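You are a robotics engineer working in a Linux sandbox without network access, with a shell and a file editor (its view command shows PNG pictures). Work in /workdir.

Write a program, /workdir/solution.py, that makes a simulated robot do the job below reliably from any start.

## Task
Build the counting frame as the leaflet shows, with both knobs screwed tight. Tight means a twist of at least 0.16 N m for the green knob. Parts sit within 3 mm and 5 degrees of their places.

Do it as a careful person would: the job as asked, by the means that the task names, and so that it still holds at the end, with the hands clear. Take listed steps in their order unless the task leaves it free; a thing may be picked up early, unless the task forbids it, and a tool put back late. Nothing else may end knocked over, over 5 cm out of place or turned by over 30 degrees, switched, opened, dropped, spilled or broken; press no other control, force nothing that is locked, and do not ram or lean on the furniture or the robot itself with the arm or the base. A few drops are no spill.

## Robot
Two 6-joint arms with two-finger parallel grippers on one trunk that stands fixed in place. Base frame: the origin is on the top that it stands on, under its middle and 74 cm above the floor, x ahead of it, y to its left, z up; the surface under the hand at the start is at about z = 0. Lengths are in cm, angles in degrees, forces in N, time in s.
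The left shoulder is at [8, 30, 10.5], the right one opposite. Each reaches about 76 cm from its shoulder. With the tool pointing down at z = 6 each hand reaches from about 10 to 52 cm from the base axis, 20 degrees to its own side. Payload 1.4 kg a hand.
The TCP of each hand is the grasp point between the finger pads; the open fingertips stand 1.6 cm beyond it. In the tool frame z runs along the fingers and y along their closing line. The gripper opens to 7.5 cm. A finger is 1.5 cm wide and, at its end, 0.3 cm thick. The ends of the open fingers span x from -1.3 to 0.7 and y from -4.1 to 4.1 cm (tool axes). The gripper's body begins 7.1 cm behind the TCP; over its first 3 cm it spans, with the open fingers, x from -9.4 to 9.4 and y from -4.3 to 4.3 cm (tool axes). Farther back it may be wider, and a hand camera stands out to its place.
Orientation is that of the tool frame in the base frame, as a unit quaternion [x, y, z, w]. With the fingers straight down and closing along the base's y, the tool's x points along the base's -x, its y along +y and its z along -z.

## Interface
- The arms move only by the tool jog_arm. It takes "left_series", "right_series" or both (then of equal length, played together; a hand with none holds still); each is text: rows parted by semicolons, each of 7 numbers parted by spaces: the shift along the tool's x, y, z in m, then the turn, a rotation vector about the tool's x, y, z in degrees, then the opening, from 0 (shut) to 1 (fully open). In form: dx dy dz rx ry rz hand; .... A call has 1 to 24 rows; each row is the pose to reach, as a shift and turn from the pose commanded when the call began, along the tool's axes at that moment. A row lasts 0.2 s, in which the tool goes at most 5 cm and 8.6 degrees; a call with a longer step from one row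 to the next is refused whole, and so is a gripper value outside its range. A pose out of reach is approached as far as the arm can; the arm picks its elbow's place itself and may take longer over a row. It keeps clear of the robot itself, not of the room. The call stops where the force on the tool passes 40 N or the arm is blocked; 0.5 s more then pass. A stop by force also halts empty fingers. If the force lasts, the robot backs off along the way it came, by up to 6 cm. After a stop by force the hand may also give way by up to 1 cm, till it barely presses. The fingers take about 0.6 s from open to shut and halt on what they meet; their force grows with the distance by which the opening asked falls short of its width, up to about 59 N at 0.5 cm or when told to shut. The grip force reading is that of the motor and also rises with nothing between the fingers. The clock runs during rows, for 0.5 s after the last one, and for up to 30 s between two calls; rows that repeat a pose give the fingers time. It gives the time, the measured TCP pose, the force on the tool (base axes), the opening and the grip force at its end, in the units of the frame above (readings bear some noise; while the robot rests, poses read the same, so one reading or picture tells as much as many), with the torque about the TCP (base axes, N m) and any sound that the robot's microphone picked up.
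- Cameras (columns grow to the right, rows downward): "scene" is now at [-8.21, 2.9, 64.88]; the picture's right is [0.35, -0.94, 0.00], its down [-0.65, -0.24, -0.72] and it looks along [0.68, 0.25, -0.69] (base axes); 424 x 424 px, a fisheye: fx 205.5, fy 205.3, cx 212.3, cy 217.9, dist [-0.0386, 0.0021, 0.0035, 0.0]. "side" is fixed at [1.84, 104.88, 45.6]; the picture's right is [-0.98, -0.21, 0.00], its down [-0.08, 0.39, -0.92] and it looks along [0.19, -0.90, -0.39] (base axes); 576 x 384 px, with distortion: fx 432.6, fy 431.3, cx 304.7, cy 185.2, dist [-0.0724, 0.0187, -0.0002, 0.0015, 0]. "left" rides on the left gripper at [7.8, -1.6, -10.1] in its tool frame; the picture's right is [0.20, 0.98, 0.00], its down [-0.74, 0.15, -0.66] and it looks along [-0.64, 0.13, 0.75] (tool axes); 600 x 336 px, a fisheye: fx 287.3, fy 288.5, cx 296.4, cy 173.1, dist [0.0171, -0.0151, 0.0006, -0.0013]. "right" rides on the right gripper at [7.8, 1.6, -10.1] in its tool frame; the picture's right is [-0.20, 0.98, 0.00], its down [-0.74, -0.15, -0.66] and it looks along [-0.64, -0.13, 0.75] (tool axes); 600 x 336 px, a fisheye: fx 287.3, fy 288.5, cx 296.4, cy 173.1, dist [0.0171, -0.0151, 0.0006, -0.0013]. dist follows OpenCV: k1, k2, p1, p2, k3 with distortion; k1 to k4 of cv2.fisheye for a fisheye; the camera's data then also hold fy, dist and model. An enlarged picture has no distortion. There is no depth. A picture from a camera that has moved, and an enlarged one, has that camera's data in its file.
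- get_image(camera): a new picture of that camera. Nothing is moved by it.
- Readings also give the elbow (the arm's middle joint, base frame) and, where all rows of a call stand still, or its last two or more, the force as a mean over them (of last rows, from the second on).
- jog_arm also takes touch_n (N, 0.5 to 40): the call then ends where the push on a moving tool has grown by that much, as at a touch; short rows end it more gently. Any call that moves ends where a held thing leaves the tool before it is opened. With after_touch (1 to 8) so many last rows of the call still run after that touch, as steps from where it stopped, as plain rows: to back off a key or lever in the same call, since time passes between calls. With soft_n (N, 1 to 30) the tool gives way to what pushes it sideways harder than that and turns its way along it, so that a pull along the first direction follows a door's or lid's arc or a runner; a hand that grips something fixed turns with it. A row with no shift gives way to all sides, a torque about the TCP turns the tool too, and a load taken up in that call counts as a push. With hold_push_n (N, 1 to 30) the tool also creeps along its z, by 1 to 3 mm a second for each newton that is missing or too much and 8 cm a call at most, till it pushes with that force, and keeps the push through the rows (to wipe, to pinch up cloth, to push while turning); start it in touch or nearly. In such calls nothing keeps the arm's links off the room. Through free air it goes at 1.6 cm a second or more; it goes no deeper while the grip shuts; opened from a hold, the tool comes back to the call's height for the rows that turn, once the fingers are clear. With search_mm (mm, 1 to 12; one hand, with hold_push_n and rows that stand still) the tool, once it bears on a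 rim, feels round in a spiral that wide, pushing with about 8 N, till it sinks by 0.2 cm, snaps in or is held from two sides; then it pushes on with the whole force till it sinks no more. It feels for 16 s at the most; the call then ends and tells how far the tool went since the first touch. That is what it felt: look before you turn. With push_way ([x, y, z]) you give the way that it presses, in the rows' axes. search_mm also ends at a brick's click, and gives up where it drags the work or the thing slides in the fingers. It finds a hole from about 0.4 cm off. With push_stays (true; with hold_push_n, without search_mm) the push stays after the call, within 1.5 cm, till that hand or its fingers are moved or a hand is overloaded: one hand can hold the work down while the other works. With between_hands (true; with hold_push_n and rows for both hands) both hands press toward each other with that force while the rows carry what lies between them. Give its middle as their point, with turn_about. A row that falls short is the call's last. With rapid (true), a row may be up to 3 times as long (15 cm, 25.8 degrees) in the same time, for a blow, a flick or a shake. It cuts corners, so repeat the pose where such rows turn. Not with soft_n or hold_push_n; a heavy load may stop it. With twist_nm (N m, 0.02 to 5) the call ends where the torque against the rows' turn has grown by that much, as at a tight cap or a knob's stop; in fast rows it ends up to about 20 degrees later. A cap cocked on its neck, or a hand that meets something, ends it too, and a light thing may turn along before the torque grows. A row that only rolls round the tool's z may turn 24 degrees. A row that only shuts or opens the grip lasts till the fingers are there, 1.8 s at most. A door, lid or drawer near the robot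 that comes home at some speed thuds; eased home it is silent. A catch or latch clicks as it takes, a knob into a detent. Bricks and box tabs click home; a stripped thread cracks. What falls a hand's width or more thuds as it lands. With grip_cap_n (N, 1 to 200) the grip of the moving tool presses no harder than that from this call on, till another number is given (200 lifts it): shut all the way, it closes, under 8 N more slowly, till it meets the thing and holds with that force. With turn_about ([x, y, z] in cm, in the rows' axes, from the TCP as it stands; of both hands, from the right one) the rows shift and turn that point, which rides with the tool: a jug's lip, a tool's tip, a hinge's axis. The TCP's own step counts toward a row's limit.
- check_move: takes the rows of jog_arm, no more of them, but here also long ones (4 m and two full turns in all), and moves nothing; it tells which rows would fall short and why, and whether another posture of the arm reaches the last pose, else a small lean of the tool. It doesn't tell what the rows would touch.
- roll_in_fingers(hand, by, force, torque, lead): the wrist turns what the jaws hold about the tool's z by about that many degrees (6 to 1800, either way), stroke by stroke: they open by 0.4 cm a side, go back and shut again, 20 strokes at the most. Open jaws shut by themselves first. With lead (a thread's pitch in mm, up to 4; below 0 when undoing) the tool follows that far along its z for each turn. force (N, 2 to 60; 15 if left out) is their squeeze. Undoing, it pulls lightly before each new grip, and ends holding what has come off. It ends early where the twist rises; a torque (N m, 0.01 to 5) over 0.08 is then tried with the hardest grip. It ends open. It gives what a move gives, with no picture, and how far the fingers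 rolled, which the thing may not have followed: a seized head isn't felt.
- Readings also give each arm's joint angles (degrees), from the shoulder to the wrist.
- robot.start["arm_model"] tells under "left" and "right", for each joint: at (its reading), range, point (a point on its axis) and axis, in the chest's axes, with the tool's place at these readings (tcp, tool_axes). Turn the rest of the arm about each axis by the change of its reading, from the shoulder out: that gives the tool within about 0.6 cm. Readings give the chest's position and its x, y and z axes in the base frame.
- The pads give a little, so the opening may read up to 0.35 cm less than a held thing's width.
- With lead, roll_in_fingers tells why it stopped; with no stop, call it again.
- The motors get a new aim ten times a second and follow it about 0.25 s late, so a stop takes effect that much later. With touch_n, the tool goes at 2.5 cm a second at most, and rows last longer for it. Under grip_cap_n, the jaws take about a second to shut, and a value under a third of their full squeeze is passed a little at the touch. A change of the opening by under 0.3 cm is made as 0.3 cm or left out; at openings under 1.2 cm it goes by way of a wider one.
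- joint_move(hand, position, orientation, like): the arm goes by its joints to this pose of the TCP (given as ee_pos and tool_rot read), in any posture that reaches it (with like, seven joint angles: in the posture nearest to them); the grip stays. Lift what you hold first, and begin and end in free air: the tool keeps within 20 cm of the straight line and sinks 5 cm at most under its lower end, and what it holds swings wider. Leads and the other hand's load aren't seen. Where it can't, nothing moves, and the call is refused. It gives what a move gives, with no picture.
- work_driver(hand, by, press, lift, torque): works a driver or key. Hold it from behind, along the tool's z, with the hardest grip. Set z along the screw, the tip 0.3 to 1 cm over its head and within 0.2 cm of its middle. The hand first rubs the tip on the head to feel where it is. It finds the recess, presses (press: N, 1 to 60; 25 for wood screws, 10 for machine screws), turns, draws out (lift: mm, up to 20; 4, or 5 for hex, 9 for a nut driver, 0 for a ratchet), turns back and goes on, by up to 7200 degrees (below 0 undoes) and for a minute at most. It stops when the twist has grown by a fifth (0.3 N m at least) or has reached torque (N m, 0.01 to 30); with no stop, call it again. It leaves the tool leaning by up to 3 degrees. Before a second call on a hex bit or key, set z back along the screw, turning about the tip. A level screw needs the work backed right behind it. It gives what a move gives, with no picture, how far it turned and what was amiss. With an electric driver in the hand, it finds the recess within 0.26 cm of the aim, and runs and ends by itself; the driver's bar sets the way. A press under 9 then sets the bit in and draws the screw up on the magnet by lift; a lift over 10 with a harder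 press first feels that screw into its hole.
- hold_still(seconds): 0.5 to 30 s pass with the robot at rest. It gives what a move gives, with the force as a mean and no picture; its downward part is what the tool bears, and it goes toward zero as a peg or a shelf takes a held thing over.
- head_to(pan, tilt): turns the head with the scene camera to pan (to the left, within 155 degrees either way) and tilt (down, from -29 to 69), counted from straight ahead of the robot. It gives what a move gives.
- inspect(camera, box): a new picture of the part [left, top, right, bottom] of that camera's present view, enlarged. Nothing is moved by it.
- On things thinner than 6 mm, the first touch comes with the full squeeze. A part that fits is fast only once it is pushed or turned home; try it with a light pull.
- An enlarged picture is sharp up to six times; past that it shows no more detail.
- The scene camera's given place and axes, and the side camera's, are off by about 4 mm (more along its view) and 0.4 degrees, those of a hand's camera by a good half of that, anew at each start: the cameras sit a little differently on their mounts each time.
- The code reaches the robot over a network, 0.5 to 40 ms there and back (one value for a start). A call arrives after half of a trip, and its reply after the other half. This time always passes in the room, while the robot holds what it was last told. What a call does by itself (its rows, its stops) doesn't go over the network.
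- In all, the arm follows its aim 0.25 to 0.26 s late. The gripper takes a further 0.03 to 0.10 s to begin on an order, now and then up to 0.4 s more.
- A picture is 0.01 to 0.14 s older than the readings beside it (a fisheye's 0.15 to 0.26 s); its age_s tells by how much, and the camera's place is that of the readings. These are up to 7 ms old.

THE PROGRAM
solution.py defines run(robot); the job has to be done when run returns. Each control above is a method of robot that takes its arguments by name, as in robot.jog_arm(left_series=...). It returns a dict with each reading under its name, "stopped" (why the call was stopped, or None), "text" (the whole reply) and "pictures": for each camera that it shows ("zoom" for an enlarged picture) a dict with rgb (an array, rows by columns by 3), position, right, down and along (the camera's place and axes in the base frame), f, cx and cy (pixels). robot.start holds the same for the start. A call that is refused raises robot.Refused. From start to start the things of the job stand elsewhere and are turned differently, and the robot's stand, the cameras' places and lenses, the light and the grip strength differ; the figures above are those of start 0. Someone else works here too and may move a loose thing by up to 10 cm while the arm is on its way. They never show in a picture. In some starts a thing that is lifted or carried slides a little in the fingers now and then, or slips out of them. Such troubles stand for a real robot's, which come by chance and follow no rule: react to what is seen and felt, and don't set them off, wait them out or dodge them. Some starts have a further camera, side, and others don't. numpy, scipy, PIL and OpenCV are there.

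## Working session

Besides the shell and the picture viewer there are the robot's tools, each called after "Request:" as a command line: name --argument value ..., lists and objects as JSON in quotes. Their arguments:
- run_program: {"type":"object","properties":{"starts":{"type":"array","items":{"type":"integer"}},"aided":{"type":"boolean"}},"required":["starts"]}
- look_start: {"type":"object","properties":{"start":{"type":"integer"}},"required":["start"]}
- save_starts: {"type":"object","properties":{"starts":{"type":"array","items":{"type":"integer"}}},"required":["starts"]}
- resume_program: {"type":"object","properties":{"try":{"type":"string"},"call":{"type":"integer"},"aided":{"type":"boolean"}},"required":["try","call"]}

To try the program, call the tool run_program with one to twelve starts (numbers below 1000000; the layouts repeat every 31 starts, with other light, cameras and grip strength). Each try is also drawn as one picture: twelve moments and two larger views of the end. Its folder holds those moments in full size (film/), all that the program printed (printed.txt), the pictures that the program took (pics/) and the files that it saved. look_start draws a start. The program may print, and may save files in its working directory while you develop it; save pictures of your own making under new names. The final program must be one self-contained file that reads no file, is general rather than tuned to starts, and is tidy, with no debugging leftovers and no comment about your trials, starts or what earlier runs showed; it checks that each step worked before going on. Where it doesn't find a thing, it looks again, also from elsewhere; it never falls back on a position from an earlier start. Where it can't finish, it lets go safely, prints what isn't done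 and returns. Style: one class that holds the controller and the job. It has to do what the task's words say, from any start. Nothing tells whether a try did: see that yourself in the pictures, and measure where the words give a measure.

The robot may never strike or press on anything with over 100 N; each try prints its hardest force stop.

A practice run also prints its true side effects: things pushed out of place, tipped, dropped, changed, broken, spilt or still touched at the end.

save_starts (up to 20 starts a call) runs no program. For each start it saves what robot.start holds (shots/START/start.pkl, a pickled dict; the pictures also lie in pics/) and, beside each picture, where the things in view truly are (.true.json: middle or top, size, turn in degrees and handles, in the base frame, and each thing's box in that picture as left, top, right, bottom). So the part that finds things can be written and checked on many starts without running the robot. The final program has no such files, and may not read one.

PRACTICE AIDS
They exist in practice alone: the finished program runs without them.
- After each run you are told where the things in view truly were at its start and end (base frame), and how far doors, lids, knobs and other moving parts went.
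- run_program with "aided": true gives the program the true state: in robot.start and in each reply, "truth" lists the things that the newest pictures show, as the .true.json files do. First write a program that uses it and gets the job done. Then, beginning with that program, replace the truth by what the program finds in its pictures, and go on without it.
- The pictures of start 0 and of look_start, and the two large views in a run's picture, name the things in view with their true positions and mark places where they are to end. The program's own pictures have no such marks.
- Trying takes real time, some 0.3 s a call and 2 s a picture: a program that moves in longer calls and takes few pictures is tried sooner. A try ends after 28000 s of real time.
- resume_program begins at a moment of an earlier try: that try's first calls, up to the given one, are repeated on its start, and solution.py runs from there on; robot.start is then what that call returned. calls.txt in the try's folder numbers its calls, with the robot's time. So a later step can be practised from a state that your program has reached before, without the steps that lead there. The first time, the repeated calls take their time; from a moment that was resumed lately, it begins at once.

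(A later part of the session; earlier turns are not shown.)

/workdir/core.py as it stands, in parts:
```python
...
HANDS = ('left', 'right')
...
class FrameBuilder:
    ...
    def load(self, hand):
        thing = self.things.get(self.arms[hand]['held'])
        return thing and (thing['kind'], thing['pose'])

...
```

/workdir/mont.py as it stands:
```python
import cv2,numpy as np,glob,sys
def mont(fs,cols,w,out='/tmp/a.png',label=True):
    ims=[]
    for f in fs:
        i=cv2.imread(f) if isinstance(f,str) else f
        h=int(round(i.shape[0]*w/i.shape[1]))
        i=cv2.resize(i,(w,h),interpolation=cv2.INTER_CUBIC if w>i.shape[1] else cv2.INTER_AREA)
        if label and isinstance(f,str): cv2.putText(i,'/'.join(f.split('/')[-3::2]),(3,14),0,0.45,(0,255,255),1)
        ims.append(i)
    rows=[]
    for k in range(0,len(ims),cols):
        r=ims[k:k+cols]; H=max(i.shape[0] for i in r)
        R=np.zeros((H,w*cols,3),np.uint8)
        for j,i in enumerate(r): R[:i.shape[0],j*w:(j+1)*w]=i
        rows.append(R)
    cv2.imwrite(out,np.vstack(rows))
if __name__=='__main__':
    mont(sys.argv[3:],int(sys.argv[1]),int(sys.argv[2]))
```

```bash
cd /workdir; cut -c1-200 runs/013_start0/printed.txt | head -175
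```

```text
  [1] see left f287 moved [0. 0. 0.] {'left finger-': (0.7, 24), 'left finger+': (0.5, 25)}
  [2] see left f287 moved [-0.47 -0.09  0.14] {}
  [3] see right f287 moved [0. 0. 0.] {'right finger+': (0.86, 25), 'right finger-': (0.81, 25)}
  [4] see right f287 moved [0. 0. 0.] {}
TAKE left rod 1 [35.66  2.14 15.2 ] tilt 26
  [6] travel right  [-105.  -15.   80.   74.   91.   -1.] 2.6
  [7] travel left [ 0.02 -0.21 -0.01] rot [ 0.19 -0.18 -0.3 ] [44. 12. 77. 63. 91. -5.] 1.5
  [8] see left f287 moved [ 0.39  0.8  -0.69] {'base': (0.68, 9), 'rod 1': (0.57, 57)}
  [10] settle x1 0.20 -> 0.03 [ 0.1   1.17  0.02 -0.06  0.11 -0.18]
  [11] see left f287 moved [-0.24  0.22 -0.2 ] {'rod 1': (0.62, 71)}
  [12] see left f970 moved [-0.06  0.01  0.01] {'rod 1': (0.66, 168)}
  [16] see scene f1208 moved [-0.    0.01 -0.01] {'base': (0.76, 17), 'rod 1': (0.72, 41)}
  [19] settle x2 0.12 -> 0.04 [-0.06  0.97  0.08 -0.04 -0.06 -0.11]
  [20] see left f287 moved [-0.07  0.07 -0.07] {'rod 1': (0.6, 71)}
  [21] see left f935 moved [-0.03  0.    0.  ] {'rod 1': (0.67, 166)}
  [22] see scene f1199 moved [-0.01  0.    0.  ] {'base': (0.72, 26), 'rod 1': (0.71, 42)}
  [23] settle x1 0.17 -> 0.06 [-0.14  1.21 -0.13  0.06 -0.16  0.02]
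  [24] see left f287 moved [ 0.01  0.02 -0.02] {'rod 1': (0.61, 71)}
  [25] see left f932 moved [-0.02 -0.   -0.01] {'rod 1': (0.68, 167)}
  [26] see scene f1199 moved [-0.  0.  0.] {'base': (0.71, 26), 'rod 1': (0.71, 43)}
  poised rod 1: true [36.1, 1.7, 8.5] yaw -99.0 tilt 0 | est-true [-0.13 -0.04 -0.02] lean 0.3 |  est-true [-0.03 -0.03 -0.  ] lean 0.0
  [27] nod short 0.19 [-0.06  1.    0.3  -0.26 -0.09 -0.  ] F [-3.3, 3.4, -3.3]
  [29] glide [ 0.06 -0.07  0.28] rot [-0.38 -0.32 -0.14] F [-4.9, 4.1, -4.9]
  [30] see left f287 moved [0.16 0.08 0.02] {'rod 1': (0.68, 49)}
  width 0.88 grip [ 5.66  0.08 13.38] rod 1: true [36.0, 1.7, 11.7] yaw -99.0 tilt 0 | est-true [ 0.06 -0.2   0.09] lean 1.0
  [31] travel left [-0.24 -0.12  0.11] rot [-0.55  0.3  -0.57] [72.  8. 83. 59. 88. -8.] 2.5
  [32] see left f287 moved [ 0.11  1.23 -0.8 ] {'base': (0.43, 96), 'rod 1': (0.39, 50)}
  [34] settle x1 0.26 -> 0.02 [ 0.12  1.37  0.04 -0.04  0.16  0.13]
  [35] see left f287 moved [-0.2   0.25 -0.21] {'base': (0.43, 93), 'rod 1': (0.39, 50)}
  [36] see left f1190 moved [-0.01  0.06 -0.  ] {'base': (0.41, 191), 'rod 1': (0.49, 192)}
  [40] see scene f1196 moved [-0.13  0.22  0.05] {'base': (0.77, 254), 'rod 1': (0.42, 50)}
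  [44] settle x4 0.53 -> 0.01 [-0.12  1.78  0.07 -0.04 -0.22 -0.11]
  [45] see left f287 moved [ 0.05  0.26 -0.22] {'base': (0.45, 94), 'rod 1': (0.4, 50)}
  [46] see left f1203 moved [-0.01  0.01  0.01] {'base': (0.44, 186), 'rod 1': (0.53, 191)}
  [47] see scene f1194 moved [-0.01  0.05  0.01] {'base': (0.78, 254), 'rod 1': (0.46, 49)}
  [50] settle x3 0.20 -> 0.01 [ 0.01  1.88  0.14 -0.12  0.06  0.08]
  [51] see left f287 moved [ 0.02  0.14 -0.12] {'base': (0.45, 93), 'rod 1': (0.39, 50)}
  [52] see left f1199 moved [ 0.    0.01 -0.01] {'base': (0.45, 185), 'rod 1': (0.53, 190)}
  [53] see scene f1194 moved [-0.    0.01 -0.01] {'base': (0.79, 254), 'rod 1': (0.52, 50)}
  [57] settle x4 0.09 -> 0.05 [-0.05  2.02  0.35 -0.2  -0.16 -0.04]
  [58] see left f287 moved [-0.04  0.23 -0.21] {'base': (0.46, 91), 'rod 1': (0.39, 50)}
  [59] see left f1200 moved [-0.01  0.01  0.  ] {'base': (0.45, 188), 'rod 1': (0.54, 191)}
  [60] see scene f1194 moved [-0.    0.01 -0.01] {'base': (0.8, 255), 'rod 1': (0.49, 50)}
  poised rod 1: true [18.7, -5.9, 11.6] yaw -130.0 tilt 2 | est-true [-0.23 -0.08  0.05] lean 1.8 |  est-true [-0.06 -0.12 -0.  ] lean 0.0
  [61] nod short 0.16 [-0.11  3.22  0.22 -0.52 -0.43 -0.07] F [-1.6, 5.3, -3.2]
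  [62] glide [ 0.03 -0.07  0.39] rot [-0.48 -0.25  0.1 ] F [2.6, -6.1, 3.9]
  [64] glide [ 0.09 -0.07  0.2 ] rot [-0.36 -0.4   0.1 ] F [-0.8, -0.9, -2.8]
  [65] see left f287 moved [-0.09  0.3  -0.4 ] {'base': (0.48, 77), 'rod 1': (0.42, 60)}
rod 1: true [18.6, -6.0, 8.7] yaw -130.0 tilt 0 | est-true [-0.1 -0.2  0. ] lean 0.4
== rod: call 65 t=88.2
TAKE left rod 2 [34.88 -2.27 15.19] tilt 26
  [66] travel left [ 0.22 -0.33  0.66] rot [-1.07 -0.94 -0.31] [ 48.  18.  66.  64.  86. -15.] 1.0
  [67] see left f287 moved [-0.1   0.09 -0.02] {'base': (0.53, 31), 'rod 2': (0.74, 50)}
  [70] settle x2 0.20 -> 0.05 [ 0.09  1.43  0.41 -0.29  0.13 -0.  ]
  [71] see left f287 moved [ 0.05  0.14 -0.08] {'base': (0.69, 15), 'rod 2': (0.67, 67)}
  [72] see left f909 moved [ 0.   -0.04 -0.03] {'rod 2': (0.74, 160)}
  [76] see scene f1208 moved [ 0. -0. -0.] {'base': (0.45, 5), 'rod 2': (0.73, 42)}
  [77] settle x1 0.15 -> 0.05 [ 0.06  1.5  -0.36  0.22  0.12  0.01]
  [78] see left f287 moved [0.09 0.07 0.03] {'base': (0.69, 14), 'rod 2': (0.68, 69)}
  [79] see left f906 moved [-0.01 -0.02 -0.02] {'rod 2': (0.75, 162)}
  [80] see scene f1192 moved [ 0. -0. -0.] {'base': (0.47, 5), 'rod 2': (0.69, 41)}
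  poised rod 2: true [35.5, -2.8, 8.5] yaw -99.0 tilt 0 | est-true [-0.25 -0.02 -0.01] lean 0.5 |  est-true [-0.07 -0.12 -0.  ] lean 0.0
  [81] nod short 0.04 [ 0.02  1.34 -0.12  0.14 -0.05  0.01] F [-3.5, 5.6, -2.5]
  [83] glide [0.01 0.03 0.28] rot [-0.27 -0.16 -0.13] F [-5.6, 7.2, -5.0]
  [84] see left f287 moved [ 0.15 -0.07  0.03] {'base': (0.74, 14), 'rod 2': (0.7, 50)}
  width 0.89 grip [ 5.92  0.05 13.56] rod 2: true [35.5, -2.7, 11.7] yaw -99.0 tilt 0 | est-true [-0.13 -0.2   0.14] lean 1.1
  [85] travel left [-0.01 -0.02  0.19] rot [ 0.01 -0.02 -0.34] [68.  0. 90. 60. 94.  2.] 2.0
  [86] see left f287 moved [ 0.02  0.8  -0.38] {'base': (0.6, 160), 'rod 2': (0.5, 50)}
  [91] settle x4 0.27 -> 0.03 [ 0.07  1.28 -0.12  0.12  0.03  0.  ]
  [92] see left f287 moved [-0.08  0.25 -0.18] {'base': (0.61, 176), 'rod 2': (0.51, 50)}
  [93] see left f1156 moved [ 0.08 -0.03 -0.01] {'base': (0.01, 98), 'rod 2': (0.54, 192)}
  [97] see scene f1194 moved [ 0.01 -0.   -0.03] {'base': (0.74, 276), 'rod 2': (0.48, 51)}
  [99] settle x2 0.15 -> 0.04 [-0.06  1.23  0.22 -0.14 -0.04 -0.15]
  [100] see left f287 moved [-0.01  0.09 -0.05] {'base': (0.62, 170), 'rod 2': (0.51, 50)}
  [101] see left f1155 moved [ 0.01 -0.   -0.  ] {'base': (0.01, 97), 'rod 2': (0.57, 192)}
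  [102] see scene f1199 moved [-0.02  0.03  0.  ] {'base': (0.73, 275), 'rod 2': (0.51, 52)}
  poised rod 2: true [20.0, -1.2, 11.2] yaw -100.0 tilt 1 | est-true [-0.18 -0.1  -0.05] lean 1.2 |  est-true [-0.12 -0.12 -0.  ] lean 0.0
  [103] nod short 0.13 [-0.01  2.67  0.06 -0.28 -0.08  0.  ] F [-1.8, 3.0, -1.9]
  [104] glide [-0.   -0.14  0.23] rot [ 0.07 -0.06  0.06] F [1.7, -5.7, 4.1]
  [106] glide [ 0.04 -0.1   0.15] rot [-0.07 -0.03 -0.19] F [1.2, -0.5, -3.7]
  [107] see left f287 moved [ 0.18  0.19 -0.19] {'base': (0.62, 172), 'rod 2': (0.5, 58)}
rod 2: true [20.0, -1.2, 8.7] yaw -100.0 tilt 0 | est-true [-0.16 -0.13 -0.  ] lean 0.2
== rod: call 107 t=142.6
TAKE right rod 3 [34.1  -7.62 13.75] tilt 20
  [109] travel left  [-102.  -15.   77.   73.   91.   -3.] 3.4
  [111] travel right [-0.18  0.33 -0.01] rot [0.37 0.18 0.61] [38.  8. 84. 67. 88. -7.] 2.9
  [112] see right f287 moved [ 0.18 -0.46 -0.82] {'base': (0.52, 90), 'rod 3': (0.66, 60)}
  [114] settle x1 0.29 -> 0.04 [ 0.04  1.17 -0.3   0.4   0.02 -0.19]
  [115] see right f287 moved [-0.05 -0.09 -0.09] {'base': (0.54, 91), 'rod 3': (0.67, 77)}
  [116] see right f707 moved [-0.01 -0.02 -0.03] {'rod 3': (0.7, 191)}
  [120] see scene f1192 moved [ 0.01  0.   -0.  ] {'rod 3': (0.89, 35)}
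  poised rod 3: true [34.8, -7.3, 8.5] yaw -99.0 tilt 0 | est-true [-0.33  0.08 -0.01] lean 0.2 |  est-true [-0.18 -0.09 -0.  ] lean 0.0
  [121] nod short -0.15 [ 0.09  1.36 -0.13  0.07 -0.03 -0.  ] F [-3.5, -2.6, -2.1]
  [123] glide [0.04 0.03 0.28] rot [-0.04  0.03  0.09] F [-3.6, -3.2, -3.4]
  [124] see right f287 moved [-0.01 -0.07 -0.07] {'base': (0.55, 87), 'rod 3': (0.77, 49)}
  width 0.88 grip [ 3.79  0.09 12.43] rod 3: true [34.8, -7.3, 11.7] yaw -99.0 tilt 0 | est-true [-0.32  0.03 -0.01] lean 0.2
  [125] travel right [-0.17  0.12  0.19] rot [0.41 0.33 0.48] [66. 11. 80. 66. 87. -7.] 1.9
  [126] see right f287 moved [ 0.33 -0.83 -0.53] {'base': (0.58, 64), 'rod 3': (0.27, 30)}
  [129] settle x2 0.31 -> 0.04 [-0.09  1.48  0.17 -0.08 -0.08 -0.1 ]
  [130] see right f287 moved [-0.15 -0.23 -0.25] {'base': (0.55, 57), 'rod 3': (0.29, 49)}
  [131] see right f1378 moved [ 0.06  0.06 -0.07] {'base': (0.44, 175), 'rod 3': (0.39, 146)}
  [135] see scene f1192 moved [-0.05 -0.11  0.12] {'base': (0.76, 223), 'rod 3': (0.44, 44)}
  [136] settle x1 0.25 -> 0.04 [-0.02  1.36 -0.15  0.06 -0.07  0.07]
  [137] see right f287 moved [-0.03 -0.01 -0.03] {'base': (0.56, 59), 'rod 3': (0.27, 32)}
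  [138] see right f1380 moved [ 0.04  0.02 -0.02] {'base': (0.51, 176), 'rod 3': (0.32, 88)}
  [139] see scene f1190 moved [-0. -0.  0.] {'base': (0.77, 224), 'rod 3': (0.46, 44)}
  poised rod 3: true [21.4, 3.5, 11.0] yaw -70.0 tilt 1 | est-true [-0.26 -0.02  0.1 ] lean 1.2 |  est-true [-0.22 -0.05 -0.  ] lean 0.0
  [140] nod short 0.27 [-0.06  2.4   0.05 -0.61 -0.39 -0.08] F [-1.8, -2.0, -2.2]
  [141] glide [0.04 0.19 0.44] rot [ 0.64  0.02 -0.14] F [2.5, 5.1, 4.1]
  [143] glide [0.13 0.07 0.08] rot [ 0.25 -0.05  0.1 ] F [-0.4, 0.8, -3.7]
  [144] see right f287 moved [-0.02 -0.14 -0.29] {'base': (0.6, 94), 'rod 3': (0.32, 47)}
rod 3: true [21.4, 3.6, 8.7] yaw -71.0 tilt 0 | est-true [-0.25 -0.08 -0.  ] lean 0.3
== rod: call 144 t=194.3
TAKE left red 1 [23.9  50.24  2.56] tilt 20
  [146] travel right  [-105.  -16.   79.   74.   90.    1.] 3.6
  [147] travel left [0.27 0.17 0.19] rot [ 0.16 -0.39 -0.23] [-47. -11. 125.  41.  90.  -6.] 1.4
  [148] see left f287 moved [ 0.23 -0.08  0.03] {'red 1': (0.03, 31)}
  [151] settle x2 0.18 -> 0.08 [-0.12  1.53  0.24 -0.07 -0.06  0.04]
  [152] see left f287 moved [0.05 0.05 0.01] {'red 1': (0.04, 38)}
  [153] see left f683 moved [ 0. -0.  0.] {'red 1': (0.02, 92)}
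  [157] see scene f1186 moved [ 0.    0.   -0.01] {'red 1': (0.0, 26)}
  [158] settle x1 0.16 -> 0.05 [0.02 1.46 0.11 0.02 0.06 0.07]
  [159] see left f287 moved [-0.05  0.02 -0.02] {'red 1': (0.02, 38)}
  [160] see left f690 moved [-0.01  0.   -0.01] {'red 1': (0.01, 93)}
  [161] see scene f1183 moved [ 0.  0. -0.] {'red 1': (0.0, 26)}
  poised red 1: true [24.3, 50.5, 1.8] yaw -107.0 tilt 0 | est-true [-0.04  0.11  0.  ] lean 0.0 |  est-true [-0.18 -0.05 -0.  ] lean 0.0
  [162] nod short 0.04 [ 0.07  1.28  0.17 -0.13  0.27  0.08] F [-1.7, -2.6, -0.4]
  [164] glide [ 0.01 -0.06 -0.21] rot [-0.31  0.32  0.13] F [0.5, -0.9, -3.2]
  [165] see left f287 moved [ 0.1  -0.05  0.03] {'red 1': (0.0, 28)}
  width 0.0 grip [-0.26 -0.    0.74] red 1: true [24.5, 49.2, 1.8] yaw -130.0 tilt 0 | est-true [-0.2   1.4   3.34] lean 0.4
  [167] travel left [-0.13  0.21 -0.01] rot [ 0.04  0.56 -0.23] [72. 17. 66. 73. 90. -6.] 3.6
  [168] see left f287 moved [ 0.16  0.49 -0.44] {'base': (0.54, 95), 'red 1': (0.0, 27)}
  [171] settle x2 0.13 -> 0.04 [-0.01  1.53 -0.03 -0.01  0.1  -0.01]
  [172] see left f287 moved [-0.21  0.15 -0.27] {'base': (0.54, 87), 'red 1': (0.0, 27)}
  [173] see left f940 moved [-0.04  0.05  0.03] {'base': (0.55, 200), 'red 1': (0.0, 92)}
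  [177] see scene f1156 moved [ 0. -0. -0.] {'base': (0.75, 189), 'red 1': (0.0, 18)}
  [179] settle x1 0.16 -> 0.06 [-0.08  1.75  0.09  0.   -0.06 -0.03]
  [180] see left f287 moved [ 0.    0.08 -0.1 ] {'base': (0.51, 89), 'red 1': (0.0, 28)}
  [181] see left f939 moved [-0.03  0.02 -0.01] {'base': (0.54, 214), 'red 1': (0.0, 93)}
  [182] see scene f1154 moved [-0.  0.  0.] {'base': (0.74, 187), 'red 1': (0.0, 18)}
  [183] settle x1 0.11 -> 0.04 [-0.03  1.69  0.06  0.04 -0.08 -0.13]
  [184] see left f287 moved [ 0.   -0.01 -0.01] {'base': (0.53, 89), 'red 1': (0.0, 28)}
  [185] see left f937 moved [-0.03  0.01 -0.01] {'base': (0.54, 217), 'red 1': (0.0, 92)}
  [186] see scene f1154 moved [-0.  0. -0.] {'base': (0.74, 187), 'red 1': (0.0, 18)}
  poised red 1: true [16.4, 46.1, 1.8] yaw -105.0 tilt 0 | est-true [  1.86 -51.99  17.21] lean 1.8 |  est-true [-0.16 -0.07 -0.  ] lean 0.0
  [187] nod short 0.70 [ 0.04  2.28 -0.08 -0.04 -0.09  0.01] F [-1.6, 5.9, -0.7]
  [188] nod short 0.03 [-0.14 -2.09 -0.17 -0.06  0.07  0.09] F [1.2, -1.8, -0.2]
  [190] settle x1 0.11 -> 0.02 [-0.06  1.56 -0.16  0.13 -0.02  0.21]
  [191] see left f287 moved [ 0.02  0.12 -0.07] {'base': (0.54, 92), 'red 1': (0.0, 28)}
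  [192] see left f943 moved [-0.02  0.02 -0.  ] {'base': (0.55, 214), 'red 1': (0.0, 93)}
  [193] see scene f1154 moved [-0. -0. -0.] {'base': (0.75, 187), 'red 1': (0.0, 18)}
  [195] settle x2 0.13 -> 0.05 [ 0.08  1.66  0.09 -0.08  0.04  0.07]
  [196] see left f287 moved [-0.01  0.05 -0.06] {'base': (0.53, 89), 'red 1': (0.0, 29)}
  [197] see left f945 moved [-0.02  0.01 -0.01] {'base': (0.55, 218), 'red 1': (0.0, 94)}
  [198] see scene f1154 moved [-0. -0. -0.] {'base': (0.75, 188), 'red 1': (0.0, 19)}
  poised red 1: true [16.4, 46.1, 1.8] yaw -105.0 tilt 0 | est-true [  1.87 -51.93  17.17] lean 1.6 |  est-true [-0.17 -0.08 -0.  ] lean 0.0
  [199] nod short 0.57 [-0.02  2.35 -0.13 -0.09 -0.19 -0.05] F [-1.9, 6.3, -0.8]
  [200] glide [ 0.08 -0.42  1.94] rot [-3.35 -1.09 -0.05] F [1.4, -5.1, 9.3]
  [202] glide [ 0.03 -0.    0.3 ] rot [-0.41 -0.12  0.11] F [-0.1, -0.9, -2.4]
  [203] see left f287 moved [-0.05  0.15 -0.31] {'base': (0.56, 74), 'red 1': (0.0, 4)}
red 1: true [16.4, 46.1, 1.8] yaw -105.0 tilt 0 | est-true [  2.03 -52.17   1.9 ] lean 0.0 rod 1: true [18.6, -6.0, 8.7] yaw -130.0 tilt 0 | est-true [-0.14 -0.1  -0.05] lean 0.3
== bead: call 203 t=276.9
TAKE left red 2 [16.4  45.48  2.56] tilt 20
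  [205] travel left [0.29 0.47 0.51] rot [ 0.55 -0.78  0.08] [-49. -29. 136.  52. 104.  36.] 2.4
  [206] see left f287 moved [ 0.41 -0.11  0.05] {'red 2': (0.01, 30)}
  [211] settle x4 0.82 -> 1.31 [-0.15  3.76  0.77  2.96 -0.96 -0.03]
  [212] see left f287 moved [ 0.11 -0.1  -0.05] {'red 2': (0.01, 40)}
  [213] see left f791 moved [ 0.02  0.02 -0.  ] {'red 2': (0.01, 111)}
  [217] see scene f1171 moved [-0. -0.  0.] {'red 2': (0.0, 28)}
  [222] settle x4 1.36 -> 1.08 [-0.13  4.07  0.63  2.43 -0.69 -0.13]
  [223] see left f287 moved [ 0.13 -0.1  -0.04] {'red 2': (0.02, 39)}
  [224] see left f809 moved [ 0.01 -0.01 -0.02] {'red 2': (0.01, 112)}
  [225] see scene f1171 moved [-0. -0.  0.] {'red 2': (0.0, 28)}
  [230] settle x4 1.21 -> 0.98 [ 0.03  3.94  0.58  2.21 -0.63 -0.04]
  [231] see left f287 moved [ 0.13 -0.01  0.04] {'red 2': (0.01, 40)}
```

```bash
cd /workdir; r=runs/013_start0; python3 mont.py 3 600 $r/ov_0008* $r/ov_0032* $r/ov_0086* $r/ov_0148* $r/ov_0152* $r/ov_0206* $r/ov_0093* $r/ov_0036* $r/ov_0040*; python3 -c "
from harness import *
for n in (65,107,144,203):
    d=pickle.load(open(f'$r/ck_{n}.pkl','rb')); sd=np.sqrt(np.diag(d['cov']))
    for h in HANDS: print(n,h,'bias',d['arms'][h]['bias'],sd[d['slots'][h,'bias']],'play',d['arms'][h]['play'],'eye',d['things'][h+' eye']['pose'][:3,3])
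"
```

```text
65 left bias [-1.58  0.6   0.69  3.02 -1.68  2.69] [0.18 0.28 0.35 0.33 0.27 0.27] play [-0.15  0.11  0.64  0.22 -0.02 -0.21] eye [  7.89  -1.45 -10.29]
65 right bias [ 0.01 -0.1   0.07  0.97 -0.73 -0.16] [0.81 0.86 0.92 0.94 1.   0.93] play [ 0.   -0.    0.    0.01 -0.01 -0.  ] eye [ 7.77  1.87 -9.88]
107 left bias [-1.65  0.02  1.43  2.83 -1.63  2.25] [0.15 0.23 0.29 0.29 0.24 0.24] play [-0.48 -0.1   0.5   0.   -0.09 -0.43] eye [  7.85  -1.42 -10.24]
107 right bias [-0.01 -0.1   0.13  1.1  -0.68 -0.14] [0.81 0.86 0.92 0.93 1.   0.92] play [-0.   -0.    0.    0.01 -0.01 -0.  ] eye [ 7.77  1.87 -9.88]
144 left bias [-1.64 -0.2   1.69  2.79 -1.69  2.15] [0.15 0.22 0.29 0.29 0.24 0.23] play [-0.   -0.03  0.06 -0.   -0.03 -0.16] eye [  7.85  -1.42 -10.24]
144 right bias [-0.35  0.83  0.51  1.63 -0.31 -0.97] [0.18 0.27 0.32 0.31 0.28 0.28] play [-0.11  0.21  0.52  0.16  0.33 -0.44] eye [ 7.76  1.88 -9.9 ]
203 left bias [-1.63 -0.14  1.48  3.27 -1.7   2.09] [0.13 0.21 0.26 0.27 0.22 0.22] play [ 0.08 -0.01  0.68  0.06  0.17 -0.18] eye [  7.85  -1.43 -10.07]
203 right bias [-0.44  0.91  0.44  1.66 -0.42 -1.08] [0.18 0.27 0.31 0.31 0.27 0.27] play [-0.    0.01  0.19  0.05  0.2  -0.17] eye [ 7.76  1.88 -9.9 ]
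```

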